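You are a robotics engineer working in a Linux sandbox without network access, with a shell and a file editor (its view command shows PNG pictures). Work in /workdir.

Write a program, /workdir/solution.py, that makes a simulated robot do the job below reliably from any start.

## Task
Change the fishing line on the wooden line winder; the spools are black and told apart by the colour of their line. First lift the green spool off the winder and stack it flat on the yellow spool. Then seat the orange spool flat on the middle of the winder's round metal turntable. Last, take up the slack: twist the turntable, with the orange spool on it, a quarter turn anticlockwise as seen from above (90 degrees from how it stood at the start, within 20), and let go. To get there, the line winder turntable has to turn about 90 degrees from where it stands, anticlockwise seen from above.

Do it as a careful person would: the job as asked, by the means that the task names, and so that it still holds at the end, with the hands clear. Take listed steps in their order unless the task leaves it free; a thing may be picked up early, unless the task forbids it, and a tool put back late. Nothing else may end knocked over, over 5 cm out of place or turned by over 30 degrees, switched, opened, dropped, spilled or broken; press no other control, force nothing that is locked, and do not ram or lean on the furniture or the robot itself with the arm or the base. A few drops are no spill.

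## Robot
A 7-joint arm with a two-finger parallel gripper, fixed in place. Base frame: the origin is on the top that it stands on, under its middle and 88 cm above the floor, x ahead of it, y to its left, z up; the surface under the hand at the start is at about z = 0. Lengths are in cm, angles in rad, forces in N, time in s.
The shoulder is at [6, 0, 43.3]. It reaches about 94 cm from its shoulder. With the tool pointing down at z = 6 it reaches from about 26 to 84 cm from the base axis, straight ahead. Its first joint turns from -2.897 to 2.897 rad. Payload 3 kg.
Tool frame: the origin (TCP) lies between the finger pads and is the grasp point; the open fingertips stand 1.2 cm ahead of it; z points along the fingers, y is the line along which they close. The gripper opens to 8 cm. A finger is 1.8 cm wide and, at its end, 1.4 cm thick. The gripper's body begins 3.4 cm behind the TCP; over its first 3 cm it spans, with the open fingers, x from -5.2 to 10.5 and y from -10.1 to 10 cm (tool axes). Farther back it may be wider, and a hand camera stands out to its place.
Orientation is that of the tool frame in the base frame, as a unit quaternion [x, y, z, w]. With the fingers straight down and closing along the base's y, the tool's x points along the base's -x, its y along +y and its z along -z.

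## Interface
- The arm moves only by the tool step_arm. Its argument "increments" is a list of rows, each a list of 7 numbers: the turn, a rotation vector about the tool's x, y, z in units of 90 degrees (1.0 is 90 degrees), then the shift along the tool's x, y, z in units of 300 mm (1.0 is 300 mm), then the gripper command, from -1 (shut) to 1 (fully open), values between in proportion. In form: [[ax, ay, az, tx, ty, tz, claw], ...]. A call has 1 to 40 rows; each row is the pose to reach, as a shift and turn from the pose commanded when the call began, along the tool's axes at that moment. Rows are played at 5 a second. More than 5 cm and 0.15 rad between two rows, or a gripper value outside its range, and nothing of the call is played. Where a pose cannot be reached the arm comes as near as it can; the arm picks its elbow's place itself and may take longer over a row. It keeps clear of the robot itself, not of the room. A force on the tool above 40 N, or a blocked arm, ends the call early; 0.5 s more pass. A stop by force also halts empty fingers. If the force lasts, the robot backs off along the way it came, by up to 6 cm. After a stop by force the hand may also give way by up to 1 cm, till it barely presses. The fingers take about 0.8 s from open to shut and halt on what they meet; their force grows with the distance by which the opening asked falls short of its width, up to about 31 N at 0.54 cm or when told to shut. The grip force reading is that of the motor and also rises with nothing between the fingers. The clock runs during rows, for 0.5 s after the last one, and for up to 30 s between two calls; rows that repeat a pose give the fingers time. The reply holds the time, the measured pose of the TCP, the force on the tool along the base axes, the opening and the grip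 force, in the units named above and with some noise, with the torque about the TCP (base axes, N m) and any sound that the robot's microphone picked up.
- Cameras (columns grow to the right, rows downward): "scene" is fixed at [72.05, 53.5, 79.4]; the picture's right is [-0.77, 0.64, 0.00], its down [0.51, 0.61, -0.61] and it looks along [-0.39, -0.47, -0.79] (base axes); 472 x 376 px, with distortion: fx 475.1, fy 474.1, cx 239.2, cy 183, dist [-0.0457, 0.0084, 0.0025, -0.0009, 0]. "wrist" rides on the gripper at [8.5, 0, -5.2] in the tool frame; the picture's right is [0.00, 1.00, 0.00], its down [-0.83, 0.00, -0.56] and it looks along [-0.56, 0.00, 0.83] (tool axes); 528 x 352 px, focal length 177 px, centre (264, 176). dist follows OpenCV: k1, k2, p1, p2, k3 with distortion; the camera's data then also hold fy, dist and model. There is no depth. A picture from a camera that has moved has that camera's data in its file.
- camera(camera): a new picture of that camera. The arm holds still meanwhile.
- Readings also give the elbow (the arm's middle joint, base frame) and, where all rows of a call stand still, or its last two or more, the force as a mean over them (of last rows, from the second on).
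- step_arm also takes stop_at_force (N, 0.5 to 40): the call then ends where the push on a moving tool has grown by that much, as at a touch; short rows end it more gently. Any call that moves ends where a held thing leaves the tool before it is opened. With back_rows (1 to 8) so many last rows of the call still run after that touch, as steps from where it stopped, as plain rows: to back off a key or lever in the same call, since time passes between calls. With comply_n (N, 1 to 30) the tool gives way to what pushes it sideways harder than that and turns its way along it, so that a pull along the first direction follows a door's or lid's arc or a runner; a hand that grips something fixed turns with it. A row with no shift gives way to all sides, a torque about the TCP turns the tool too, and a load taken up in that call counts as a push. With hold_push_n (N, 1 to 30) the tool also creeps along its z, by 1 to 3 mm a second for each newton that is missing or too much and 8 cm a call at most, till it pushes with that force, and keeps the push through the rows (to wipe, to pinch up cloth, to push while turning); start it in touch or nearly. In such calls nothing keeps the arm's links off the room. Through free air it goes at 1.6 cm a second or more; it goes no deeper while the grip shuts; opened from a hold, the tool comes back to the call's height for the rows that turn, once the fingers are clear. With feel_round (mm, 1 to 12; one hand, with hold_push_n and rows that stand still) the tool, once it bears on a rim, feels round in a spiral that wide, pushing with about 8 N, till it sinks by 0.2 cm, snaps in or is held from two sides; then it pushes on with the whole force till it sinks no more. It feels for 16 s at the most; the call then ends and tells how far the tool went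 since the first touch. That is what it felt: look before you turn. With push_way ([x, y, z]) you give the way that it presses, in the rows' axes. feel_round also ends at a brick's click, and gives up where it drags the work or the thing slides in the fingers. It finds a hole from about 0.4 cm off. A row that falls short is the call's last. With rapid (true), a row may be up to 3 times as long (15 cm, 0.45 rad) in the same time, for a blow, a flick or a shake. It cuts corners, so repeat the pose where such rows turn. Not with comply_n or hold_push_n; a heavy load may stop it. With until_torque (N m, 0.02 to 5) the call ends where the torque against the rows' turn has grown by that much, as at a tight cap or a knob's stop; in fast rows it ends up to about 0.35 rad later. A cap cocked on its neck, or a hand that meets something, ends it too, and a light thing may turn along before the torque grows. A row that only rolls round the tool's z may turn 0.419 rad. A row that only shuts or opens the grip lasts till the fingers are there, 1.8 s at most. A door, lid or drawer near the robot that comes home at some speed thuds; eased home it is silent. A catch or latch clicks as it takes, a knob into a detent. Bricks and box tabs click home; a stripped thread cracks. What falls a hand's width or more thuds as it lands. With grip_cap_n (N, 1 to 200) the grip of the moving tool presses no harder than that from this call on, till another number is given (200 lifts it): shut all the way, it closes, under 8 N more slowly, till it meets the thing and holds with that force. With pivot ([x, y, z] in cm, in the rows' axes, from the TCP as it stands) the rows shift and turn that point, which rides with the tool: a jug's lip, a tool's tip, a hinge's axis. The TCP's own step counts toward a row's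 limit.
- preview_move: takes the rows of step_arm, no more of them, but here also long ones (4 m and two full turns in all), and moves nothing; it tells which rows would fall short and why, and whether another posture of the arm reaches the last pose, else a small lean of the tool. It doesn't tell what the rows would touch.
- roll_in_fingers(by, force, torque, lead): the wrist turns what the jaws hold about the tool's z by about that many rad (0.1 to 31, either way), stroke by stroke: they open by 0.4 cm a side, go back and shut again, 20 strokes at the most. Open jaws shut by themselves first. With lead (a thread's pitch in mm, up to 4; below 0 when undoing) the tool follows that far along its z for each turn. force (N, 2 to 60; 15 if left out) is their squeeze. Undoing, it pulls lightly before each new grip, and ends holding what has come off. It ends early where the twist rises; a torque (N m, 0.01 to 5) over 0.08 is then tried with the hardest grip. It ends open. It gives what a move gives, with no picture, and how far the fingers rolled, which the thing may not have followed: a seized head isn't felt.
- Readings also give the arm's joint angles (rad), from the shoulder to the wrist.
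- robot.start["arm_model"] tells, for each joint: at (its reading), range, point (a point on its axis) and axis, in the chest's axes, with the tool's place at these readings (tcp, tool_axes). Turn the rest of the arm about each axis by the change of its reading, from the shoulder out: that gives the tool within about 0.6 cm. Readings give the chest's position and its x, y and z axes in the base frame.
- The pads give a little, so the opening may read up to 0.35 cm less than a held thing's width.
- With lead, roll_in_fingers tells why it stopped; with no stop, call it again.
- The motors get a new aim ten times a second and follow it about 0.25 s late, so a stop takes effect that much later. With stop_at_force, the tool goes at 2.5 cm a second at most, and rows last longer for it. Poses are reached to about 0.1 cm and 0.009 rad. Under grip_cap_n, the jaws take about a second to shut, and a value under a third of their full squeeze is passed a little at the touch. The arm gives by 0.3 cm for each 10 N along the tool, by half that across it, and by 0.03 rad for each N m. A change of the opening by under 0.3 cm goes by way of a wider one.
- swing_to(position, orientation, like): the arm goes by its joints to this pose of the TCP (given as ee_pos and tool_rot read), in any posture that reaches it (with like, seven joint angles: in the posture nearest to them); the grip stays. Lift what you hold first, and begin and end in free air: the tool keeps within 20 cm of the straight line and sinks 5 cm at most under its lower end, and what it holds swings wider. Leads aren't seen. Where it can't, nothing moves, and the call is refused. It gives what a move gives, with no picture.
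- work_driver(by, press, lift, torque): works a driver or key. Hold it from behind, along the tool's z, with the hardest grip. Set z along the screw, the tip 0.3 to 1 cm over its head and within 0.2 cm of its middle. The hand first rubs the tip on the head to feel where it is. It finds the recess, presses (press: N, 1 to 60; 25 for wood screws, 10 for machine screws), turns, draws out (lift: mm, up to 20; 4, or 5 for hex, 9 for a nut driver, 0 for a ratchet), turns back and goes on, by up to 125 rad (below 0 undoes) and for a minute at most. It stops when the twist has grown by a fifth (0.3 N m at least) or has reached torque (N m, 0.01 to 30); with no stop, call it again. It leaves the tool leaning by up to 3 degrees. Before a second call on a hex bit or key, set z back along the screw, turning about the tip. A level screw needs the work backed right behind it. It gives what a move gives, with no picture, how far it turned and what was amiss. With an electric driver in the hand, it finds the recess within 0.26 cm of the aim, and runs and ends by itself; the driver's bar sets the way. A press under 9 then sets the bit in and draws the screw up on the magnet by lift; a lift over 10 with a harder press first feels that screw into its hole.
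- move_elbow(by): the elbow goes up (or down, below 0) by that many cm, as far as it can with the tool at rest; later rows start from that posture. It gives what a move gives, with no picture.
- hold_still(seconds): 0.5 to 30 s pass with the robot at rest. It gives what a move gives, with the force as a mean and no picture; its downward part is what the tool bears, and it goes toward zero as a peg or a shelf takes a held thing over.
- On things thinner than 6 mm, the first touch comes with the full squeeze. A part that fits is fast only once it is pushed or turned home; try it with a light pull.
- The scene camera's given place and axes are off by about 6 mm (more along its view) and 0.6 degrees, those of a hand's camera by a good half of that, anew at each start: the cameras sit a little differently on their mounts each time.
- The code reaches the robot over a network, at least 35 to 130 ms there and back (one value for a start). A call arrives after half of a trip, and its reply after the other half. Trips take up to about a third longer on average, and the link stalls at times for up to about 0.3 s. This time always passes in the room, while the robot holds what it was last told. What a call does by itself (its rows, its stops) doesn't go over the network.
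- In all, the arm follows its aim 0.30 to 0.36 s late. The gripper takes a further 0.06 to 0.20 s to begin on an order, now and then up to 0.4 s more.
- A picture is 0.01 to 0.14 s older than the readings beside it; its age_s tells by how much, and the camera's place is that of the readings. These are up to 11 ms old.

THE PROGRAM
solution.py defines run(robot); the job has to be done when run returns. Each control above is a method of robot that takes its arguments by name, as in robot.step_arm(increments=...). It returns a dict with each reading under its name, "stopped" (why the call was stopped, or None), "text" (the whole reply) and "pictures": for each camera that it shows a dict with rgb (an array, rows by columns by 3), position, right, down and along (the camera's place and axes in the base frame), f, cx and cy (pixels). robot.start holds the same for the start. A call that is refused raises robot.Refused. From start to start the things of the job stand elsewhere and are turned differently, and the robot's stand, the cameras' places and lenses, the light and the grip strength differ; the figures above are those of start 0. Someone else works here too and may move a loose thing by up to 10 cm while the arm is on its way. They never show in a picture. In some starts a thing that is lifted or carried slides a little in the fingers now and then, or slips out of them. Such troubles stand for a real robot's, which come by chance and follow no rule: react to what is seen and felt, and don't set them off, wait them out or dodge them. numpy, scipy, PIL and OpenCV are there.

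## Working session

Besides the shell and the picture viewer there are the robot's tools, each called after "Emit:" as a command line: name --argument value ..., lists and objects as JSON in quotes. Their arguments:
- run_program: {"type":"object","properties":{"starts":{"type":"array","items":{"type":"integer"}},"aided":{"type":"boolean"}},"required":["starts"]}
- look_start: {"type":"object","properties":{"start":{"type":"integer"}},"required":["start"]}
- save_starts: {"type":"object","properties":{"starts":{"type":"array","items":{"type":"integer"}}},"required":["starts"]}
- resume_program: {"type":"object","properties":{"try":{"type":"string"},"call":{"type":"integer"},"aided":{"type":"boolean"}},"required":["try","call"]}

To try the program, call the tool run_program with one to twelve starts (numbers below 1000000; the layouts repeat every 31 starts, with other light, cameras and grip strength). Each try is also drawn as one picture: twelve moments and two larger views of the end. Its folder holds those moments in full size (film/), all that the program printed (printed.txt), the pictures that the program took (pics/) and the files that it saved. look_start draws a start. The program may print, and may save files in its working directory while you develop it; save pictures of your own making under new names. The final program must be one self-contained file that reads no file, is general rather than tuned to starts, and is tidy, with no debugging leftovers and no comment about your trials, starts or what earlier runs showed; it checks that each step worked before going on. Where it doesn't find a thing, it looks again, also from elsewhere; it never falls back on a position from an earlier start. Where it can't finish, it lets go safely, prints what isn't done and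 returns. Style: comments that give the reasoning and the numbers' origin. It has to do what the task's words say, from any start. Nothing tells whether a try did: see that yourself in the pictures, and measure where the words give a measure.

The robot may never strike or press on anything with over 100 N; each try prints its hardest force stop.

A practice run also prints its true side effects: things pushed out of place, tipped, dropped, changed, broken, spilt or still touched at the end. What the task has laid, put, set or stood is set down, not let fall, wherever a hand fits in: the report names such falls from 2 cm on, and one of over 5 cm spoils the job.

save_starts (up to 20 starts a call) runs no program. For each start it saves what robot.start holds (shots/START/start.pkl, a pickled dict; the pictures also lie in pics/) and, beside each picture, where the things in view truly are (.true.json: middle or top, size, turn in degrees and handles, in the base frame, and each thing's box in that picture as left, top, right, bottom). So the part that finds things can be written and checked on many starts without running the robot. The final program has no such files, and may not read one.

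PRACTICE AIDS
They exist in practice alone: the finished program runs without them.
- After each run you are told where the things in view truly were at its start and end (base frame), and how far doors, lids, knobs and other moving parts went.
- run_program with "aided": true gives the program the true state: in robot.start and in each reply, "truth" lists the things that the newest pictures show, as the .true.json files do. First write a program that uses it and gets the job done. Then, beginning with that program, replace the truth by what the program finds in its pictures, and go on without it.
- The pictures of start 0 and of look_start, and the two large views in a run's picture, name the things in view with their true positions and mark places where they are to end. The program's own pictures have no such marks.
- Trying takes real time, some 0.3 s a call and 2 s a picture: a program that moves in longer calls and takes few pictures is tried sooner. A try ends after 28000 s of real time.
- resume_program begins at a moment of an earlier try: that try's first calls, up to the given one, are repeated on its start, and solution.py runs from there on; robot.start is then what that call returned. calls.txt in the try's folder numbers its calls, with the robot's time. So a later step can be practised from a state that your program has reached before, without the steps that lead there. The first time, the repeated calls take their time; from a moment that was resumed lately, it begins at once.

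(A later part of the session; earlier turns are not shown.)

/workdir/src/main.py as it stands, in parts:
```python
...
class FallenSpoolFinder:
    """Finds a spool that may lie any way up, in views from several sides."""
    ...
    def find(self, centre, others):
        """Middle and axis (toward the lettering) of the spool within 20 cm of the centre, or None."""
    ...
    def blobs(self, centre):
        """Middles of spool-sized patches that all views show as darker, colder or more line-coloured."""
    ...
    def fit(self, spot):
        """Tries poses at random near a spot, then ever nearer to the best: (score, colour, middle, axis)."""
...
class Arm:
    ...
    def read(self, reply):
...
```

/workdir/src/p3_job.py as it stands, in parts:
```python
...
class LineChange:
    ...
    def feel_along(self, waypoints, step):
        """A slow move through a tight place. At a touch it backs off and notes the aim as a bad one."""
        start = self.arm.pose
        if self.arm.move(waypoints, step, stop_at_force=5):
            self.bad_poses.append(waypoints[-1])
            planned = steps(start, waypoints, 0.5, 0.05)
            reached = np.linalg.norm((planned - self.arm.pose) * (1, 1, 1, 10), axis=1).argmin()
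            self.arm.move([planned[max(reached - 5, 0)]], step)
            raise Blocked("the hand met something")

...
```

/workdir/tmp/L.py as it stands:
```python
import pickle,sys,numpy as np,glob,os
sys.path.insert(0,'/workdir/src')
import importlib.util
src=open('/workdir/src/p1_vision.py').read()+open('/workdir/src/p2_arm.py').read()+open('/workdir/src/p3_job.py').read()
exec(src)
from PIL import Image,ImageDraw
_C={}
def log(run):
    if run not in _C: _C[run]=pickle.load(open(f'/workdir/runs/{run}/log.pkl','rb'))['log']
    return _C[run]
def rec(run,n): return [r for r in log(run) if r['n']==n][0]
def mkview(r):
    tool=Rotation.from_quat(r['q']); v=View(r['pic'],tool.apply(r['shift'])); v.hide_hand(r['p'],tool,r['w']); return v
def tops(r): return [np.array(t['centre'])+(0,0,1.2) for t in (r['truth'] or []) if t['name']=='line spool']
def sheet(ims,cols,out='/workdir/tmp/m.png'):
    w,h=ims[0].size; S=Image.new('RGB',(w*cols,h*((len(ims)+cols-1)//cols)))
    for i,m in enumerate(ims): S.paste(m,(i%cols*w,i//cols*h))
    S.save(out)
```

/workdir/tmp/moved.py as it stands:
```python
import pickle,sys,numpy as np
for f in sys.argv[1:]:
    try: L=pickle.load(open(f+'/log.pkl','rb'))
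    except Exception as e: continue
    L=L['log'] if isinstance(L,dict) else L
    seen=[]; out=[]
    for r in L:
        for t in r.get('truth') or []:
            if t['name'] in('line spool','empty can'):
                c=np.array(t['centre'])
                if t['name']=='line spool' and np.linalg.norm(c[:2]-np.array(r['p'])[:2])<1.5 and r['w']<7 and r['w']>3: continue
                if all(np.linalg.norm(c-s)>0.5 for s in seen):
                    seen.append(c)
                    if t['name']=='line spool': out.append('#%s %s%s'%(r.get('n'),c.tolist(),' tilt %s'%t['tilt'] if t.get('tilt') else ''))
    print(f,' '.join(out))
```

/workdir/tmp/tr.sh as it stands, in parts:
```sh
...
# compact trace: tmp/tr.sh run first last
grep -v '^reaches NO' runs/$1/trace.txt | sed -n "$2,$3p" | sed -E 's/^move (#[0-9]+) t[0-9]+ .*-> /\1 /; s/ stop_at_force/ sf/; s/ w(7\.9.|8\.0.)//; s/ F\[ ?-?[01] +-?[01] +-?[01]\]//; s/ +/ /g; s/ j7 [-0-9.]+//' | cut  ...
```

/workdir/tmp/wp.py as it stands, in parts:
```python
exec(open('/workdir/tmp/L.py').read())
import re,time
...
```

Emit:
run_program --starts '[48,34,45,35,50,33,41,40]' --aided true

```text
start 48: the program ran to its end; ended at 322 s after 308 calls; force stops 0; side effects: line spool was pushed out of place; picture: runs/029_start48/film.png
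truly, at the start (base frame, cm): line spool middle [31.0, 50.0, 3.5], turned 180.0 degrees; line spool middle [-0.8, 31.3, 1.2], turned -82.0 degrees; line spool middle [1.3, 52.0, 1.2], turned -67.0 degrees; line winder's spool seat top [31.0, 50.0, 2.3], turned -90.0 degrees; line winder turntable middle [31.0, 50.0, 2.1], turned to -0.0 degrees (shut 0.0, open 360.0); line winder crank middle [26.1, 31.0, 14.0], turned to -0.0 degrees (shut 0.0, open 360.0); lure drawer middle [30.7, -7.0, 23.4], slid to 0.0 (shut 0.0, open 17.0); spool drawer middle [30.7, -7.0, 14.2], slid to 0.0 (shut 0.0, open 17.0); sinker drawer middle [30.7, -7.0, 5.0], slid to 0.0 (shut 0.0, open 17.0)
truly, at the end (base frame, cm): line spool middle [5.0, 35.8, 3.6], turned -77.0 degrees; line spool middle [4.9, 35.0, 1.2], turned -176.0 degrees; line spool middle [1.3, 52.0, 1.2], turned -67.0 degrees; line winder's spool seat top [31.0, 50.0, 2.3], turned -90.0 degrees; line winder turntable middle [31.0, 50.0, 2.1], turned to 0.0 degrees (shut 0.0, open 360.0); line winder crank middle [26.1, 31.0, 14.0], turned to -0.0 degrees (shut 0.0, open 360.0)
truly, parts that move: line winder turntable turns from 0 (shut) to 360 (open) degrees: -0 at the start, -0 to -0 on the way, 0 at the end; line winder crank turns from 0 (shut) to 360 (open) degrees: -0 at the start, -0 to -0 on the way, -0 at the end; lure drawer slides from 0 (shut) to 170 (open) mm: 0 at the start, 0 to 0 on the way, 0 at the end; spool drawer slides from 0 (shut) to 170 (open) mm: 0 at the start, 0 to 0 on the way, 0 at the end; sinker drawer slides from 0 (shut) to 170 (open) mm: 0 at the start, 0 to 0 on the way, 0 at the end
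DROP ('green', 'yellow', (0, -3.0)) [30, 0, 0]
Trying again: the fingers did not close on the spool.
DROP ('green', 'yellow', (0, 0)) [0, 0, 0]
Stopped: the yellow spool was not found. Not done: stack the green spool on the yellow one; seat the orange spool on the turntable; turn the turntable a quarter turn; check that the stack still stands.
calls 308 previews 116 pics 45 sim 322 real 696 slips 0 searches 1

start 34: the program ran to its end; ended at 414 s after 350 calls; force stops 0; side effects: none; picture: runs/029_start34/film.png
truly, at the start (base frame, cm): line spool middle [57.3, 6.4, 3.5], turned 135.0 degrees; line spool middle [25.4, 25.7, 1.2], turned -138.0 degrees; line spool middle [44.5, 22.1, 1.2], turned 109.0 degrees; line winder's spool seat top [57.3, 6.4, 2.3], turned -135.0 degrees; line winder turntable middle [57.3, 6.4, 2.1], turned to -0.0 degrees (shut 0.0, open 360.0)
truly, at the end (base frame, cm): line spool middle [25.5, 25.6, 3.6], turned -60.0 degrees; line spool middle [25.4, 25.7, 1.2], turned -138.0 degrees; line spool middle [57.1, 6.4, 3.5], turned -142.0 degrees; line winder's spool seat top [57.3, 6.4, 2.3], turned -44.0 degrees; line winder turntable middle [57.3, 6.4, 2.1], turned to 91.3 degrees (shut 0.0, open 360.0); line winder crank middle [40.4, -3.6, 14.0], turned to -0.0 degrees (shut 0.0, open 360.0); empty can middle [67.5, 31.5, 5.8], turned -75.0 degrees
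truly, parts that move: line winder turntable turns from 0 (shut) to 360 (open) degrees: -0 at the start, -1.4 to 91.3 on the way, 91.3 at the end; line winder crank turns from 0 (shut) to 360 (open) degrees: -0 at the start, -0 to -0 on the way, -0 at the end; can crusher ram slides from -1 (shut) to 105 (open) mm: 104 at the start, 104 to 104 on the way, 104 at the end
DROP ('green', 'seat', (0, -6.7)) [90, 0, 0]
Trying again: the hand met something.
Trying again: the hand met something.
Trying again: the hand met something.
DROP ('green', 'seat', (0, -6.5)) [29, 0, 0]
Done; the turntable has turned 91 degrees.
calls 350 previews 122 pics 63 sim 414 real 834 slips 0 searches 1

start 45: the program ran to its end; ended at 132 s after 109 calls; force stops 0; side effects: none; picture: runs/029_start45/film.png
truly, at the start (base frame, cm): line spool middle [50.0, -36.0, 3.5], turned 90.0 degrees; line spool middle [25.2, -5.0, 1.2], turned 74.0 degrees; line spool middle [51.8, -16.7, 1.2], turned 129.0 degrees; line winder's spool seat top [50.0, -36.0, 2.3], turned 180.0 degrees; line winder turntable middle [50.0, -36.0, 2.1], turned to -0.0 degrees (shut 0.0, open 360.0); empty can middle [75.0, -18.4, 5.8], turned -120.0 degrees; empty can middle [75.0, -31.4, 5.8], turned 140.0 degrees; empty can middle [85.0, -18.4, 5.8], turned -170.0 degrees
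truly, at the end (base frame, cm): line spool middle [38.3, -1.3, 1.2], turned 15.0 degrees; line spool middle [25.1, -5.0, 1.2], turned 74.0 degrees; line spool middle [51.8, -16.7, 1.2], turned 129.0 degrees; line winder's spool seat top [50.0, -36.0, 2.3], turned 180.0 degrees; line winder turntable middle [50.0, -36.0, 2.1], turned to -0.0 degrees (shut 0.0, open 360.0); line winder crank middle [31.0, -31.1, 14.0], turned to -0.0 degrees (shut 0.0, open 360.0); empty can middle [75.0, -18.4, 5.8], turned -120.0 degrees; empty can middle [75.0, -31.4, 5.8], turned 140.0 degrees
truly, parts that move: line winder turntable turns from 0 (shut) to 360 (open) degrees: -0 at the start, -0 to -0 on the way, -0 at the end; line winder crank turns from 0 (shut) to 360 (open) degrees: -0 at the start, -0 to -0 on the way, -0 at the end; sinker drawer slides from 0 (shut) to 170 (open) mm: 0 at the start, 0 to 0 on the way, 0 at the end; spool drawer slides from 0 (shut) to 170 (open) mm: 0 at the start, 0 to 0 on the way, 0 at the end; lure drawer slides from 0 (shut) to 170 (open) mm: 0 at the start, 0 to 0 on the way, 0 at the end
DROP ('green', 'yellow', (-3.0, 0)) [90, 0, 0]
Stopped: row 1 steps farther than a row can; nothing moved. Not done: stack the green spool on the yellow one; seat the orange spool on the turntable; turn the turntable a quarter turn; check that the stack still stands.
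The hand could not be taken clear.
calls 109 previews 30 pics 21 sim 132 real 302 slips 0 searches 0

start 35: the program ran to its end; ended at 320 s after 277 calls; force stops 0; side effects: none; picture: runs/029_start35/film.png
truly, at the start (base frame, cm): line spool middle [52.9, 9.0, 3.5], turned 136.0 degrees; line spool middle [22.0, 16.3, 1.2], turned -92.0 degrees; line spool middle [45.8, 33.0, 1.2], turned 53.0 degrees; line winder's spool seat top [53.7, 9.9, 2.3], turned -135.0 degrees; line winder turntable middle [53.7, 9.9, 2.1], turned to -0.0 degrees (shut 0.0, open 360.0); line winder crank middle [36.8, -0.1, 14.0], turned to -0.0 degrees (shut 0.0, open 360.0); lure drawer middle [13.2, -30.2, 23.4], slid to 0.0 (shut 0.0, open 17.0); spool drawer middle [13.2, -30.2, 14.2], slid to 0.0 (shut 0.0, open 17.0)
truly, at the end (base frame, cm): line spool middle [22.1, 16.4, 3.6], turned -153.0 degrees; line spool middle [22.0, 16.3, 1.2], turned -92.0 degrees; line spool middle [53.6, 10.1, 3.5], turned 87.0 degrees; line winder's spool seat top [53.7, 9.9, 2.3], turned -44.0 degrees; line winder turntable middle [53.7, 9.9, 2.1], turned to 90.5 degrees (shut 0.0, open 360.0); line winder crank middle [36.8, -0.1, 14.0], turned to -0.0 degrees (shut 0.0, open 360.0); empty can middle [65.1, 33.9, 5.8], turned -75.0 degrees
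truly, parts that move: line winder turntable turns from 0 (shut) to 360 (open) degrees: -0 at the start, -1.9 to 90.6 on the way, 90.5 at the end; line winder crank turns from 0 (shut) to 360 (open) degrees: -0 at the start, -0 to -0 on the way, -0 at the end; lure drawer slides from 0 (shut) to 170 (open) mm: 0 at the start, 0 to 0 on the way, 0 at the end; spool drawer slides from 0 (shut) to 170 (open) mm: 0 at the start, 0 to 0 on the way, 0 at the end
DROP ('green', 'yellow', (-3.6, 0)) [90, 0, 0]
DROP ('orange', 'seat', (-5.5, 0)) [0, 0, 0]
Done; the turntable has turned 90 degrees.
calls 277 previews 84 pics 56 sim 320 real 653 slips 0 searches 0

start 50: the program ran to its end; ended at 117 s after 98 calls; force stops 0; side effects: line spool tipped; picture: runs/029_start50/film.png
truly, at the start (base frame, cm): line spool middle [57.3, 6.4, 3.5], turned 135.0 degrees; line spool middle [25.5, 23.1, 1.2], turned 62.0 degrees; line spool middle [46.4, 31.8, 1.2], turned 25.0 degrees; line winder's spool seat top [57.3, 6.4, 2.3], turned -135.0 degrees; line winder turntable middle [57.3, 6.4, 2.1], turned to -0.0 degrees (shut 0.0, open 360.0)
truly, at the end (base frame, cm): line spool middle [26.0, 29.7, 3.2], turned 178.0 degrees; line spool middle [25.5, 23.1, 1.2], turned 62.0 degrees; line spool middle [46.4, 31.8, 1.2], turned 25.0 degrees; line winder's spool seat top [57.3, 6.4, 2.3], turned -135.0 degrees; line winder turntable middle [57.3, 6.4, 2.1], turned to 0.0 degrees (shut 0.0, open 360.0); line winder crank middle [40.4, -3.6, 14.0], turned to -0.0 degrees (shut 0.0, open 360.0); empty can middle [62.6, 41.4, 5.8], turned -75.0 degrees
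truly, parts that move: line winder turntable turns from 0 (shut) to 360 (open) degrees: -0 at the start, -0 to -0 on the way, 0 at the end; line winder crank turns from 0 (shut) to 360 (open) degrees: -0 at the start, -0 to -0 on the way, -0 at the end
DROP ('green', 'yellow', (-2.6, -2.6)) [90, 0, 0]
Stopped: there is no room to right the fallen spool. Not done: stack the green spool on the yellow one; seat the orange spool on the turntable; turn the turntable a quarter turn; check that the stack still stands.
calls 98 previews 26 pics 21 sim 117 real 263 slips 0 searches 0

start 33: the program ran to its end; ended at 602 s after 500 calls; force stops 0; side effects: none; picture: runs/029_start33/film.png
truly, at the start (base frame, cm): line spool middle [64.3, 13.4, 3.5], turned 135.0 degrees; line spool middle [35.6, 20.6, 1.2], turned 86.0 degrees; line spool middle [56.6, 38.8, 1.2], turned 97.0 degrees; line winder's spool seat top [64.3, 13.4, 2.3], turned -135.0 degrees; line winder turntable middle [64.3, 13.4, 2.1], turned to -0.0 degrees (shut 0.0, open 360.0); line winder crank middle [47.4, 3.5, 14.0], turned to -0.0 degrees (shut 0.0, open 360.0); snorkel middle [65.0, 0.9, 60.8], turned -135.0 degrees; empty can middle [80.8, 32.3, 5.8], turned -175.0 degrees
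truly, at the end (base frame, cm): line spool middle [35.5, 20.7, 3.6], turned 98.0 degrees; line spool middle [35.5, 20.6, 1.2], turned 86.0 degrees; line spool middle [64.3, 13.5, 3.5], turned -4.0 degrees; line winder's spool seat top [64.3, 13.4, 2.3], turned -46.0 degrees; line winder turntable middle [64.3, 13.4, 2.1], turned to 89.4 degrees (shut 0.0, open 360.0); line winder crank middle [47.4, 3.5, 14.0], turned to -0.0 degrees (shut 0.0, open 360.0)
truly, parts that move: line winder turntable turns from 0 (shut) to 360 (open) degrees: -0 at the start, -0.2 to 89.4 on the way, 89.4 at the end; line winder crank turns from 0 (shut) to 360 (open) degrees: -0 at the start, -0 to -0 on the way, -0 at the end
DROP ('green', 'yellow', (-2.6, -2.6)) [180, 0, 0]
Trying again: the arm fell short of its aim.
Trying again: the arm fell short of its aim.
Done; the turntable has turned 90 degrees.
calls 500 previews 146 pics 68 sim 602 real 1203 slips 3 searches 0

start 41: the program ran to its end; ended at 344 s after 277 calls; force stops 0; side effects: none; picture: runs/029_start41/film.png
truly, at the start (base frame, cm): line spool middle [60.8, 9.9, 3.5], turned 135.0 degrees; line spool middle [24.9, 24.2, 1.2], turned 153.0 degrees; line spool middle [53.2, 33.1, 1.2], turned 117.0 degrees; line winder's spool seat top [60.8, 9.9, 2.3], turned -135.0 degrees; line winder turntable middle [60.8, 9.9, 2.1], turned to -0.0 degrees (shut 0.0, open 360.0); line winder crank middle [43.9, -0.1, 14.0], turned to -0.0 degrees (shut 0.0, open 360.0)
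truly, at the end (base frame, cm): line spool middle [24.5, 24.0, 3.6], turned 91.0 degrees; line spool middle [24.6, 24.2, 1.2], turned 154.0 degrees; line spool middle [60.7, 10.2, 3.5], turned -56.0 degrees; line winder's spool seat top [60.8, 9.9, 2.3], turned -42.0 degrees; line winder turntable middle [60.8, 9.9, 2.1], turned to 92.7 degrees (shut 0.0, open 360.0); line winder crank middle [43.9, -0.1, 14.0], turned to -0.0 degrees (shut 0.0, open 360.0)
truly, parts that move: line winder turntable turns from 0 (shut) to 360 (open) degrees: -0 at the start, -0.1 to 92.7 on the way, 92.7 at the end; line winder crank turns from 0 (shut) to 360 (open) degrees: -0 at the start, -0 to -0 on the way, -0 at the end
DROP ('green', 'yellow', (-2.6, 2.6)) [25, 0, 0]
Done; the turntable has turned 91 degrees.
calls 277 previews 86 pics 58 sim 344 real 675 slips 4 searches 0

start 40: the program ran to its end; ended at 232 s after 199 calls; force stops 0; side effects: none; picture: runs/029_start40/film.png
truly, at the start (base frame, cm): line spool middle [64.3, 13.4, 3.5], turned 135.0 degrees; line spool middle [27.9, 35.8, 1.2], turned -168.0 degrees; line spool middle [44.7, 39.2, 1.2], turned 139.0 degrees; line winder's spool seat top [64.3, 13.4, 2.3], turned -135.0 degrees; line winder turntable middle [64.3, 13.4, 2.1], turned to -0.0 degrees (shut 0.0, open 360.0); line winder crank middle [47.4, 3.5, 14.0], turned to -0.0 degrees (shut 0.0, open 360.0); lure drawer middle [23.8, -26.7, 23.4], slid to 0.0 (shut 0.0, open 17.0); spool drawer middle [23.8, -26.7, 14.2], slid to 0.0 (shut 0.0, open 17.0); sinker drawer middle [23.8, -26.7, 5.0], slid to 0.0 (shut 0.0, open 17.0)
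truly, at the end (base frame, cm): line spool middle [27.8, 35.8, 3.6], turned 135.0 degrees; line spool middle [27.9, 35.8, 1.2], turned -168.0 degrees; line spool middle [64.3, 13.5, 3.5], turned -37.0 degrees; line winder's spool seat top [64.3, 13.4, 2.3], turned -44.0 degrees; line winder turntable middle [64.3, 13.4, 2.1], turned to 91.3 degrees (shut 0.0, open 360.0); line winder crank middle [47.4, 3.5, 14.0], turned to -0.0 degrees (shut 0.0, open 360.0)
truly, parts that move: line winder turntable turns from 0 (shut) to 360 (open) degrees: -0 at the start, -0.4 to 91.3 on the way, 91.3 at the end; line winder crank turns from 0 (shut) to 360 (open) degrees: -0 at the start, -0 to -0 on the way, -0 at the end; lure drawer slides from 0 (shut) to 170 (open) mm: 0 at the start, 0 to 0 on the way, 0 at the end; spool drawer slides from 0 (shut) to 170 (open) mm: 0 at the start, 0 to 0 on the way, 0 at the end; sinker drawer slides from 0 (shut) to 170 (open) mm: 0 at the start, 0 to 0 on the way, 0 at the end
DROP ('orange', 'seat', (0, -6.4)) [0, 0, 27]
Done; the turntable has turned 90 degrees.
calls 199 previews 60 pics 44 sim 232 real 514 slips 0 searches 0
```

```bash
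cd /workdir && c() { grep -v '^reaches NO' runs/$1/trace.txt | sed -E 's/^move (#[0-9]+) t[0-9]+ .*-> /\1 /; s/ stop_at_force/ sf/; s/ w(7\.9.|8\.0.)//; s/ F\[ ?-?[01] +-?[01] +-?[01]\]//; s/ +/ /g; s/ j7 [-0-9.]+//'; }; echo == 45; c 029_start45 | tail -14 | cut -c1-170; tail -4 runs/029_start45/calls.txt; echo == 50; c 029_start50 | tail -9 | cut -c1-150; grep -c '^reaches NO' runs/029_start50/trace.txt; grep '^reaches NO' runs/029_start50/trace.txt | tail -3 | cut -c1-170; echo == 48; python tmp/moved.py runs/029_start48; c 029_start48 | awk '/DROP/{c++} c>=1' | grep -vE '^#[0-9]+ \(\S+ \S+ 1[45]\.' | head -48 | cut -c1-150
```

```text
== 45
set_grip -1 w6.24
#90 (31.0 -5.4 6.6 157) w6.24 L7 W-37 j5 2.3 step
workplace (42.1 -3.9 6.6 143)
lean_to 16.0 -> 16.2 W-48 j5 2.0 (31.0 -5.4 6.5 157) 
lean_to 0.0 -> 0.0 W-33 j5 0.0 (42.1 -3.9 6.6 144) UNROLL
#102 (42.1 -3.9 6.6 144) w6.24 L0 W-33 j5 0.0 
#103 (42.1 -3.9 6.6 144) w6.24 L3 W-36 j5 0.1 P-0.11
#104 (42.1 -3.9 6.7 144) w6.24 L5 W-38 j5 0.2 P-0.21
#105 (42.1 -3.9 6.6 144) w6.24 L7 W-40 j5 0.2 P-0.31
#106 (42.1 -3.9 6.6 144) w6.24 L10 W-43 j5 0.0 P-0.42
move [[[42.1, -3.9, 6.6, 2.5]]] raised Refused('row 1 steps farther than a row can; nothing moved')
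retrieve [] raised Refused('row 1 steps farther than a row can; nothing moved')
move [[[42.1, -3.9, 1.5, 2.5]], 0.2] raised Refused('row 1 steps farther than a row can; nothing moved')
set_grip 1
104 128.0 s step_arm
105 129.1 s step_arm
106 130.0 s step_arm
107 131.5 s step_arm
== 50
#85 (25.8 30.8 3.9 267) L0 W-38 j5 0.2 sf
set_grip -1 w6.24
#87 (25.8 30.8 6.6 267) w6.24 L1 W-37 j5 0.2 step
workplace None
retrieve [] raised Stuck('there is no room to right the fallen spool')
#94 (25.9 30.8 3.9 267) w6.24 L-0 W-37 j5 0.2 TOUCH sf
set_grip 1
#96 (25.8 30.7 8.0 267) L1 W-37 j5 0.2 step
#98 (25.9 30.9 24.0 267) L-1 W-32 j5 -0.1 
3
reaches NO (47.5 47.5 2.4 228) would fall short: row 2, 3 (row 2: the arm is stretched; short by 2.7 cm and 0.07 rad; no clear posture reache
reaches NO (48.9 48.9 2.4 228) would fall short: row 2, 3 (row 2: the arm is stretched; short by 4.7 cm and 0.105 rad; no clear posture reach
reaches NO (46.1 46.1 2.4 228) would fall short: row 2, 3 (row 2: the arm is stretched; short by 0.7 cm and 0.017 rad; no clear posture reach
== 48
runs/029_start48 #4 [31.0, 50.0, 3.5] #4 [-0.8, 31.3, 1.2] #4 [1.3, 52.0, 1.2] #70 [-5.9, 31.4, 2.6] tilt 30 #126 [-7.8, 32.5, 1.2] #199 [-1.2, 31.6, 3.6]
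DROP
set_grip -1 w0.00
stack_green [] raised Slipped()
set_grip 1
#66 (-3.8 31.3 8.8 431) L-0 W-31 j5 0.1 step
find_fallen #78 [-5.81 31.4 2.6 ] tilt 27 dir -180 truth [([-5.9, 31.4, 2.6], 30), ([-0.8, 31.3, 1.2], 0)]
lean_to 12.7 -> -5.6 W-25 j5 -0.9 (-5.9 26.8 15.0 247) 
lean_to 0.0 -> -14.8 W-18 j5 -1.5 (-6.1 31.3 8.7 421) UNROLL
#104 (-6.1 31.3 8.7 421) L-15 W-18 j5 -1.5 
#105 (-6.3 31.3 3.8 421) L-17 W-17 j5 -1.8 sf
set_grip -1 w4.29
set_grip 1
lean_to 0.0 -> -15.6 W-18 j5 -1.6 (-6.4 31.6 7.1 421) UNROLL
#119 (-6.4 31.6 7.1 421) L-16 W-18 j5 -1.6 step
retrieve [] raised Blocked('the fingers did not close on the spool')
lean_to -1.0 -> -1.4 W-32 j5 -0.7 (-6.4 31.5 7.1 421) 
find_fallen #146 [-7.83 32.52 1.12] tilt 1 dir 148 truth [([-7.8, 32.5, 1.2], 0)]
lean_to 9.4 -> -3.7 W-28 j5 -0.6 (-9.7 28.1 15.1 220) 
lean_to 0.0 -> -9.3 W-25 j5 -1.4 (-7.8 32.7 7.9 352) UNROLL
#163 (-7.8 32.7 7.9 352) L-9 W-25 j5 -1.4 
#164 (-7.8 32.5 2.2 352) L-10 W-26 j5 -1.7 sf
set_grip -1 w6.21
lean_to 0.0 -> -9.8 W-25 j5 -1.4 (-7.9 32.5 6.6 352) UNROLL
#175 (-7.9 32.5 6.6 352) w6.21 L-10 W-25 j5 -1.4 step
retrieve None
lean_to 5.3 -> -2.4 W-32 j5 -0.8 (-7.9 32.5 6.6 352) 
lean_to 0.0 -> 0.1 W-30 j5 -0.3 (-0.8 31.3 6.6 432) UNROLL
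#187 (-0.8 31.3 6.6 432) w6.21 L0 W-30 j5 -0.3 
look #188 yellow[-0.71 31.27 2.4 ] e[-0.01 -0.03 0. ] green[-0.76 31.21 6.83] e[ 0.04 -0.09 0.03]
#189 (-0.6 31.2 6.5 432) w6.21 L1 W-31 j5 -0.3 
set_grip 1
#191 (-0.6 31.2 9.1 432) L-1 W-29 j5 -0.4 
DROP
set_grip -1 w0.00
stack_green [] raised Slipped()
set_grip 1
#195 (-0.6 31.2 9.1 432) L-1 W-29 j5 -0.4 step
move [[[0.5, 26.3, 15.0, 4.9]], 3.5] raised Blocked('the arm fell short of its aim')
find_fallen #222 [-0.57 31.21 1.2 ] tilt 0 dir 0 truth [([-1.2, 31.6, 3.6], 0), ([-0.7, 31.3, 1.2], 0)]
#225 (-0.6 31.3 8.3 432) L-0 W-30 j5 -0.1 
#226 (-0.5 31.1 1.9 432) L1 W-32 j5 -0.1 sf
set_grip -1 w6.16
#228 (-0.6 31.2 6.6 432) w6.16 L-0 W-30 j5 -0.1 step
retrieve None
#232 (-6.6 33.2 6.6 431) w6.16 L0 W-34 j5 -0.1 
look #233 green[-6.4 33.71 7.75] e[0.1 0.41 0.75]
#236 (16.8 50.6 6.6 392) w6.16 F[ 0 -1 -2] L-1 W-20 j5 -0.0 
lean_to 7.0 -> 6.5 W-26 j5 0.6 (16.8 50.6 6.6 392) 
```

```bash
cd /workdir && c() { grep -v '^reaches NO' runs/$1/trace.txt | sed -E 's/^move (#[0-9]+) t[0-9]+ .*-> /\1 /; s/ stop_at_force/ sf/; s/ w(7\.9.|8\.0.)//; s/ F\[ ?-?[01] +-?[01] +-?[01]\]//; s/ +/ /g; s/ j7 [-0-9.]+//'; }; echo == 33; c 029_start33 | grep -B4 -A2 '^move.*fell short' | cut -c1-170; echo == 34; c 029_start34 | grep -B4 'retrieve.*met something' | cut -c1-170; grep -h UNROLL runs/029*/trace.txt | cut -c1-80 | head -20
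```

```text
== 33
#152 (35.9 36.2 6.7 230) w6.24 L5 W-39 j5 1.3 P-0.18
#153 (35.9 36.2 6.7 230) w6.24 L-8 W-26 j5 1.0 P-0.29
#154 (35.9 36.1 6.7 230) w6.24 L-6 W-28 j5 0.4 P-0.41
#155 (35.9 36.2 6.7 230) w6.23 L-4 W-31 j5 0.3 P-0.52
move [[[35.9, 36.2, 1.5, 4.0]], 0.2] raised Blocked('the arm fell short of its aim')
retrieve [] raised Blocked('the arm fell short of its aim')
#157 (35.9 36.1 6.8 229) w6.23 L-1 W-34 j5 0.0 step P-0.52
--
#246 (34.0 41.2 6.7 236) w6.26 F[2 0 0] L3 W-39 j5 0.7 P-0.18
#247 (34.0 41.2 6.7 235) w6.26 L-2 W-35 j5 0.6 P-0.29
#248 (34.0 41.2 6.6 235) w6.26 L-6 W-31 j5 0.5 P-0.41
#249 (34.1 41.3 6.7 235) w6.26 L-2 W-35 j5 0.1 P-0.52
move [[[34.0, 41.2, 1.5, 4.1]], 0.2] raised Blocked('the arm fell short of its aim')
retrieve [] raised Blocked('the arm fell short of its aim')
#251 (34.0 41.3 7.1 235) w6.26 L1 W-38 j5 -0.0 step P-0.52
== 34
find_fallen #84 [50.49 14.45 3.09] tilt 89 dir -129 truth [([50.5, 14.4, 3.2], 90)]
#87 (49.8 13.5 8.7 227) L10 W-29 j5 0.9 
#88 (49.9 13.6 4.0 227) L9 W-28 j5 1.0 TOUCH sf
#89 (49.8 13.7 6.5 227) L9 W-29 j5 0.9 
retrieve [] raised Blocked('the hand met something')
--
find_fallen #101 [50.47 14.46 3.26] tilt 91 dir -129 truth [([50.5, 14.4, 3.2], 90)]
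#104 (49.7 13.7 8.9 227) L9 W-30 j5 0.9 
#105 (49.8 13.7 4.0 227) F[-1 2 1] L9 W-28 j5 1.0 TOUCH sf
#106 (49.8 13.6 6.2 227) L9 W-28 j5 0.9 
retrieve [] raised Blocked('the hand met something')
--
find_fallen #118 [50.51 14.43 3.16] tilt 90 dir -129 truth [([50.5, 14.4, 3.2], 90)]
#121 (49.7 13.6 8.8 227) L9 W-29 j5 0.9 
#122 (49.9 13.5 3.9 227) L9 W-28 j5 1.0 TOUCH sf
#123 (49.8 13.6 6.1 227) L9 W-28 j5 0.9 
retrieve [] raised Blocked('the hand met something')
lean_to 0.0 -> -0.0 W-28 j5 0.0 (35.6 21.1 6.4 262) UNROLL
lean_to 0.0 -> 0.1 W-28 j5 0.1 (35.4 20.6 6.5 157) UNROLL
lean_to 0.0 -> 0.0 W-28 j5 0.0 (35.2 21.1 6.7 144) UNROLL
lean_to 0.0 -> 0.3 W-28 j5 0.0 (26.4 26.1 15.1 153) UNROLL
lean_to 0.0 -> -0.1 W-35 j5 -0.0 (24.7 24.6 6.7 242) UNROLL
lean_to 0.0 -> 0.2 W-31 j5 0.3 (31.2 23.8 6.6 173) UNROLL
lean_to 0.0 -> 0.0 W-33 j5 0.0 (42.1 -3.9 6.6 144) UNROLL
lean_to 0.0 -> -14.8 W-18 j5 -1.5 (-6.1 31.3 8.7 421) UNROLL
lean_to 0.0 -> -15.6 W-18 j5 -1.6 (-6.4 31.6 7.1 421) UNROLL
lean_to 0.0 -> -9.3 W-25 j5 -1.4 (-7.8 32.7 7.9 352) UNROLL
lean_to 0.0 -> -9.8 W-25 j5 -1.4 (-7.9 32.5 6.6 352) UNROLL
lean_to 0.0 -> 0.1 W-30 j5 -0.3 (-0.8 31.3 6.6 432) UNROLL
lean_to 0.0 -> 0.0 W-34 j5 -0.0 (25.8 23.1 6.5 239) UNROLL
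```

```bash
cd /workdir && cat > tmp/ff.py <<'EOF'
exec(open('/workdir/tmp/L.py').read())
rs=[r for r in log('029_start48') if 195<r['n']<=222]
print([(r['n'],np.round(r['p']),round(np.degrees(r['side']))) for r in rs])
views=[mkview(r) for r in rs]
F=FallenSpoolFinder(views,'green'); c=np.array([-0.6,31.2,2.4])
for s in F.blobs(c)[:4]:
    f=F.fit(s); print(np.round(s,1),np.round(f[0],2),np.round(f[1],2),np.round(f[2],2),np.round(f[3],2))
print(F.find(c,[rs[0]['spools']['yellow']]))
sheet([Image.fromarray(np.uint8(r['pic']['rgb'])) for r in rs],2)
EOF
python tmp/ff.py
```

```text
[(199, array([ 2., 35., 15.]), 412), (203, array([ 3., 28., 15.]), 322), (222, array([ 4., 31., 15.]), 362)]
[-0.6 32.   3.6] 0.73 0.95 [-1.   31.7   3.77] [ 0.01  0.03 -1.  ]
[ 1.8 50.4  2.4] 0.48 0.0 [ 1.38 52.16  1.28] [0.02 0.03 1.  ]
(array([-0.9999586 , 31.69999269,  3.76669184]), array([-0.01078471, -0.03008603,  0.99948913]))
```

View /workdir/tmp/m.png

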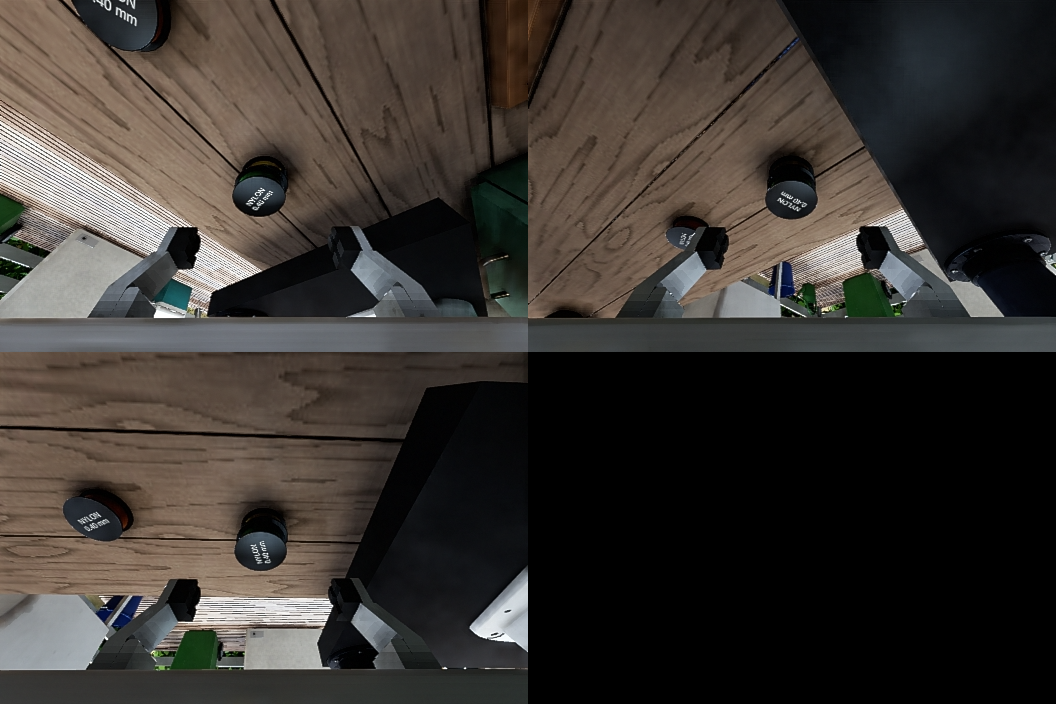

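```bash
cd /workdir; cat build.sh; wc -l src/*.py; cat src/p2_arm.py
```

```text
#!/bin/bash
cd /workdir
cat src/p1_vision.py src/p2_arm.py src/p3_job.py > src/main.py
if [ "$1" = final ]; then cp src/main.py solution.py; else cat src/main.py src/dev_tail.py > solution.py; fi
python -c "import ast;ast.parse(open('solution.py').read())" && wc -l solution.py
    23 src/dev_drop.py
    65 src/dev_tail.py
  1291 src/main.py
   444 src/p1_vision.py
   231 src/p2_arm.py
   616 src/p3_job.py
  2670 total


# ------------------------------------------------------------------------------------ moving
# The fingers point down, so a pose is (x, y, z, side); side is the direction in which the wrist
# camera stands out from the hand. Only to right a fallen spool is the hand pitched.

SHOULDER = np.array([6.0, 0.0])
# Sides that the last joint allows, counted from the direction shoulder to hand.
SIDES = np.radians(np.arange(90, 331, 10))
OPEN, SHUT = 1.0, -1.0

# The pads take a spool this far below its top; on the turntable that leaves the fingertips
# (1.2 below the TCP) 0.35 above the rim.
GRIP_DEPTH = 0.35
# A carried spool clears the rim and a spool on the bench even when it has slid to the fingertips,
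# and has less than 5 cm to fall if it slips out.
CARRY_Z = 6.6
# For a close look: fingertips 2 cm above a stack, and set back so that the line shows under the flange.
HOVER_Z, HOVER_BACK = 8.0, 2.0
# Fingertips above a drinks can (11.5) and above the winder's reel (20).
OVER_CANS_Z, OVER_REEL_Z = 15.0, 24.0
# With the camera's side raised or lowered this far, the gripper's body stays 0.5 cm off the bench.
PITCH_UP, PITCH_DOWN = 0.85, -0.52
# A gap this wide between the hand and a thing needs no more care.
WIDE_GAP = 3.5


class Slipped(Exception):
    """The spool has left the fingers."""


class Blocked(Exception):
    """A move could not be made as planned; another way may do."""


class Stuck(Exception):
    """The job cannot go on."""


def pose(point, z, side):
    return np.array([point[0], point[1], z, side], float)


def azimuth(point):
    return np.arctan2(point[1] - SHOULDER[1], point[0] - SHOULDER[0])


def unwound(side, point):
    """The same side, within one turn from the direction shoulder to point, as the last joint counts it."""
    return azimuth(point) + (side - azimuth(point)) % (2 * np.pi)


def from_shoulder(angle, distance, z, side):
    return pose(SHOULDER + distance * heading(angle)[:2], z, side)


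def in_the_open(at, z):
    """The pose at height z, and far enough from the shoulder for the hand to turn freely."""
    return from_shoulder(azimuth(at), max(apart(at, SHOULDER), 36), z, at[3])


def round_the_mast():
    """The way out for an arm that reaches round the back of the mast on its own plate.

    The mast stands 30 cm from the shoulder, at 140 degrees. The hand goes out behind it, folds in
    high above the shoulder, passes it on the inside and comes down again on the robot's left.
    """
    legs = ((180, 48, 45, 280), (180, 14, 80, 360), (135, 14, 80, 315), (90, 14, 80, 270), (90, 44, 45, 270))
    return [from_shoulder(np.radians(angle), distance, z, np.radians(side)) for angle, distance, z, side in legs]


def steps(start, waypoints, step, turn):
    """Poses along straight legs through the waypoints, at most step cm and turn rad apart."""
    poses = [start]
    for goal in waypoints:
        change = goal - poses[-1]
        count = int(max(1, np.ceil(np.linalg.norm(change[:3]) / step), np.ceil(abs(change[3]) / turn)))
        poses += list(poses[-1] + change * np.arange(1, count + 1)[:, None] / count)
    return np.array(poses[1:])


def outline(xs, ys, top):
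    """Points 1.5 cm apart round a rectangle, as obstacles that reach from the bench up to top."""
    corners = [pose((xs[i], ys[j]), top, 0) for i, j in ((0, 0), (1, 0), (1, 1), (0, 1))]
    return steps(corners[-1], corners, 1.5, 1)[:, :3]


def crowding(obstacles, poses, holding, pitching=False):
    """For each pose, 0 where the hand has wide gaps all round and 1 or more where a part of it touches."""
    # Each part's back, front and half width in tool axes, and its underside above the TCP:
    # fingertips, fingers, body, camera, and a spool that has slid down a little.
    jaw = SPOOL_R if holding else 4.0
    parts = [(-1, 1, jaw + 1.5, -1.2), (-1.2, 1.2, jaw + 2.7, 1.0), (-5.2, 3.5, 10.1, 3.4), (0, 10.8, 3, 3.4)]
    if holding:
        parts.append((-SPOOL_R, SPOOL_R, SPOOL_R, GRIP_DEPTH - SPOOL_H - 0.5))
    if pitching:  # what body, camera and wrist sweep through between PITCH_UP and PITCH_DOWN
        parts += [(-9, 6, 10.1, -2.0), (0, 13, 3, -2.4), (-26, 20, 8, 2.5)]
    obstacles = obstacles[cKDTree(poses[:, :2]).query(obstacles[:, :2])[0] < np.abs(parts).max() + 5]
    dx, dy = obstacles[:, 0] - poses[:, :1], obstacles[:, 1] - poses[:, 1:2]
    cos, sin = np.cos(poses[:, 3:]), np.sin(poses[:, 3:])
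    x, y = dx * cos + dy * sin, np.abs(dy * cos - dx * sin)
    total = 0
    for back, front, half, underside in parts:
        beside = np.hypot(x - np.clip(x, back, front), np.maximum(y - half, 0))
        above = 2.5 * (poses[:, 2:3] + underside - obstacles[:, 2])  # heights are known better than places
        total = total + (1 - np.maximum(beside, above).min(1, initial=WIDE_GAP) / WIDE_GAP) ** 3
    return total


class Arm:
    def __init__(self, robot):
        self.robot = robot
        self.grip, self.holding, self.pitch = OPEN, False, 0.0
        self.camera_shift = np.zeros(3)
        self.read(robot.start)

    def read(self, reply):
        tcp = np.array(reply["ee_pos"], float)
        self.tool = Rotation.from_quat(reply["tool_rot"])
        self.width, self.joints = reply["gripper_width"], np.array(reply["joint angles"])
        x, y, _ = self.tool.apply((1, 0, 0))
        self.pose = np.r_[tcp, unwound(np.arctan2(y, x), tcp)]
        if self.holding and self.width < SPOOL_R:
            self.holding = False
            raise Slipped

    def rows(self, poses, pitch):
        tools = Rotation.from_rotvec((poses[:, 3:] - np.pi) * UP) * Rotation.from_rotvec((0, np.pi + pitch, 0))
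        turns = (self.tool.inv() * tools).as_rotvec() / (np.pi / 2)
        shifts = self.tool.inv().apply(poses[:, :3] - self.pose[:3]) / 30
        return np.c_[turns, shifts, np.full(len(poses), self.grip)].tolist()

    def reaches(self, waypoints, pitch=0.0):
        rows = self.rows(steps(self.pose, waypoints, 15, 1.0), pitch)
        return len(rows) <= 40 and "every row is in reach" in self.robot.preview_move(increments=rows)["text"]

    def move(self, waypoints, step=3.0, turn=0.13, **options):
        """Goes through the waypoints. True where the touch asked for by stop_at_force ended the move."""
        poses = steps(self.pose, [*waypoints, waypoints[-1]], step, turn)
        for first in range(0, len(poses), 40):
            reply = self.robot.step_arm(increments=self.rows(poses[first:first + 40], self.pitch), **options)
            self.read(reply)
            if reply["stopped"] and "as much as was asked" in reply["stopped"]:
                return True
            if reply["stopped"]:
                raise Blocked(reply["stopped"])
        if np.linalg.norm((self.pose - poses[-1]) * (1, 1, 1, 10)) > 1.5:
            raise Blocked("the arm fell short of its aim")
        # Unrolling needs free air, and nearer than 27 cm the elbow cannot bend far enough for it.
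        free = self.pose[2] > CARRY_Z - 0.5 and not self.pitch and apart(self.pose, SHOULDER) > 27
        if free and abs(self.joints[4]) > self.most_roll() + 0.05:
            self.lean_to(0.0, unroll=True)
        return False

    def to_height(self, z, **options):
        return self.move([pose(self.pose, z, self.pose[3])], **options)

    def pitch_to(self, pitch):
        here, now = self.pose, np.arcsin(self.tool.apply((1, 0, 0))[2])
        if pitch != self.pitch:
            for step in np.linspace(now, pitch, int(abs(pitch - now) / 0.12) + 2)[1:]:
                self.pitch = step
                self.move([here])

    def set_grip(self, grip):
        self.grip, self.holding = grip, False
        self.read(self.robot.step_arm(increments=[[0, 0, 0, 0, 0, 0, grip]] * 3))
        self.holding = abs(self.width - 2 * SPOOL_R) < 0.45  # the opening reads up to 0.35 cm too little

    def posture(self, joints):
        """The tool's place and turn at these joint angles, and how far left of the hand's line the elbow is."""
        model, turn, shift, points = self.robot.start["arm_model"], Rotation.identity(), np.zeros(3), []
        for at, axis, point, angle in zip(model["at"], model["axis"], model["point"], joints):
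            points.append(turn.apply(point) + shift)
            turn = turn * Rotation.from_rotvec((angle - at) * np.array(axis))
            shift = points[-1] - turn.apply(point)
        tcp = turn.apply(model["tcp"]) + shift
        return tcp, turn, (points[3] - points[0]) @ heading(azimuth(tcp) + np.pi / 2)

    def lean(self):
        return self.posture(self.joints)[2]

    def most_roll(self):
        """Rolled past a right angle, the forearm folds the wrist over the wrong way, and the arm cannot
        stretch out. Within 40 cm of the shoulder it stands nearly upright, and small moves roll it far.
        """
        return 1.0 if apart(self.pose, SHOULDER) < 40 else 1.5

    def elbow_path(self, wanted, unroll):
        """Joint angles, each with the tool's turn, that take the elbow toward that lean with the TCP at rest.

        In steps of 5 cm the TCP strays under 0.5 cm. To unroll the forearm as well, the tool may
        tilt by 0.25 rad on the way. The path goes as far as the joints allow, and ends upright.
        """
        tcp, turn, lean = self.posture(self.joints)
        limits = (np.array(self.robot.start["arm_model"]["range"]) + (0.1, -0.1)).T
        weights = np.array((1, 1, 1, 0.8, 0.8, 20, 1, 20) if unroll else (1, 1, 1, 20, 20, 20, 1, 0))

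        def misfit(joints, aim):
            new_tcp, new_turn, new_lean = self.posture(joints)
            return weights * np.r_[new_tcp - tcp, (new_turn * turn.inv()).as_rotvec(), (new_lean, joints[4]) - aim]
        path, joints = [(self.joints, Rotation.identity())], self.joints
        count = int(max(abs(wanted - lean) / 5, unroll * abs(joints[4]) / 0.3)) + 1
        for aim in np.linspace((lean, joints[4]), (wanted, 0), count + 1)[1:]:
            fit = least_squares(misfit, np.clip(joints, *limits), bounds=limits, args=(aim,))
            rolled = abs(fit.x[4]) > max(self.most_roll(), abs(joints[4]))
            if fit.cost > 0.02 or rolled or np.abs(fit.x - joints).max() > 1:
                break
            joints = fit.x
            path.append((joints, self.posture(joints)[1] * turn.inv()))
        while path[-1][1].magnitude() > 0.02:
            path.pop()
        return path

    def lean_to(self, wanted, unroll=False):
        place, tool, path = list(self.pose[:3]), self.tool, self.elbow_path(wanted, unroll)

        def swing(joints, turn):
            self.read(self.robot.swing_to(position=place, orientation=list((turn * tool).as_quat()), like=list(joints)))
        for done, posture in enumerate(path[1:]):
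            try:
                swing(*posture)
            except self.robot.Refused:  # the arm would meet the robot's body
                for earlier in reversed(path[:done] if unroll else []):
                    swing(*earlier)
                return

    def view(self):
        view = View(self.robot.camera(camera="wrist")["pictures"]["wrist"], self.tool.apply(self.camera_shift))
        view.hide_hand(self.pose[:3], self.tool, self.width)
        return view
```

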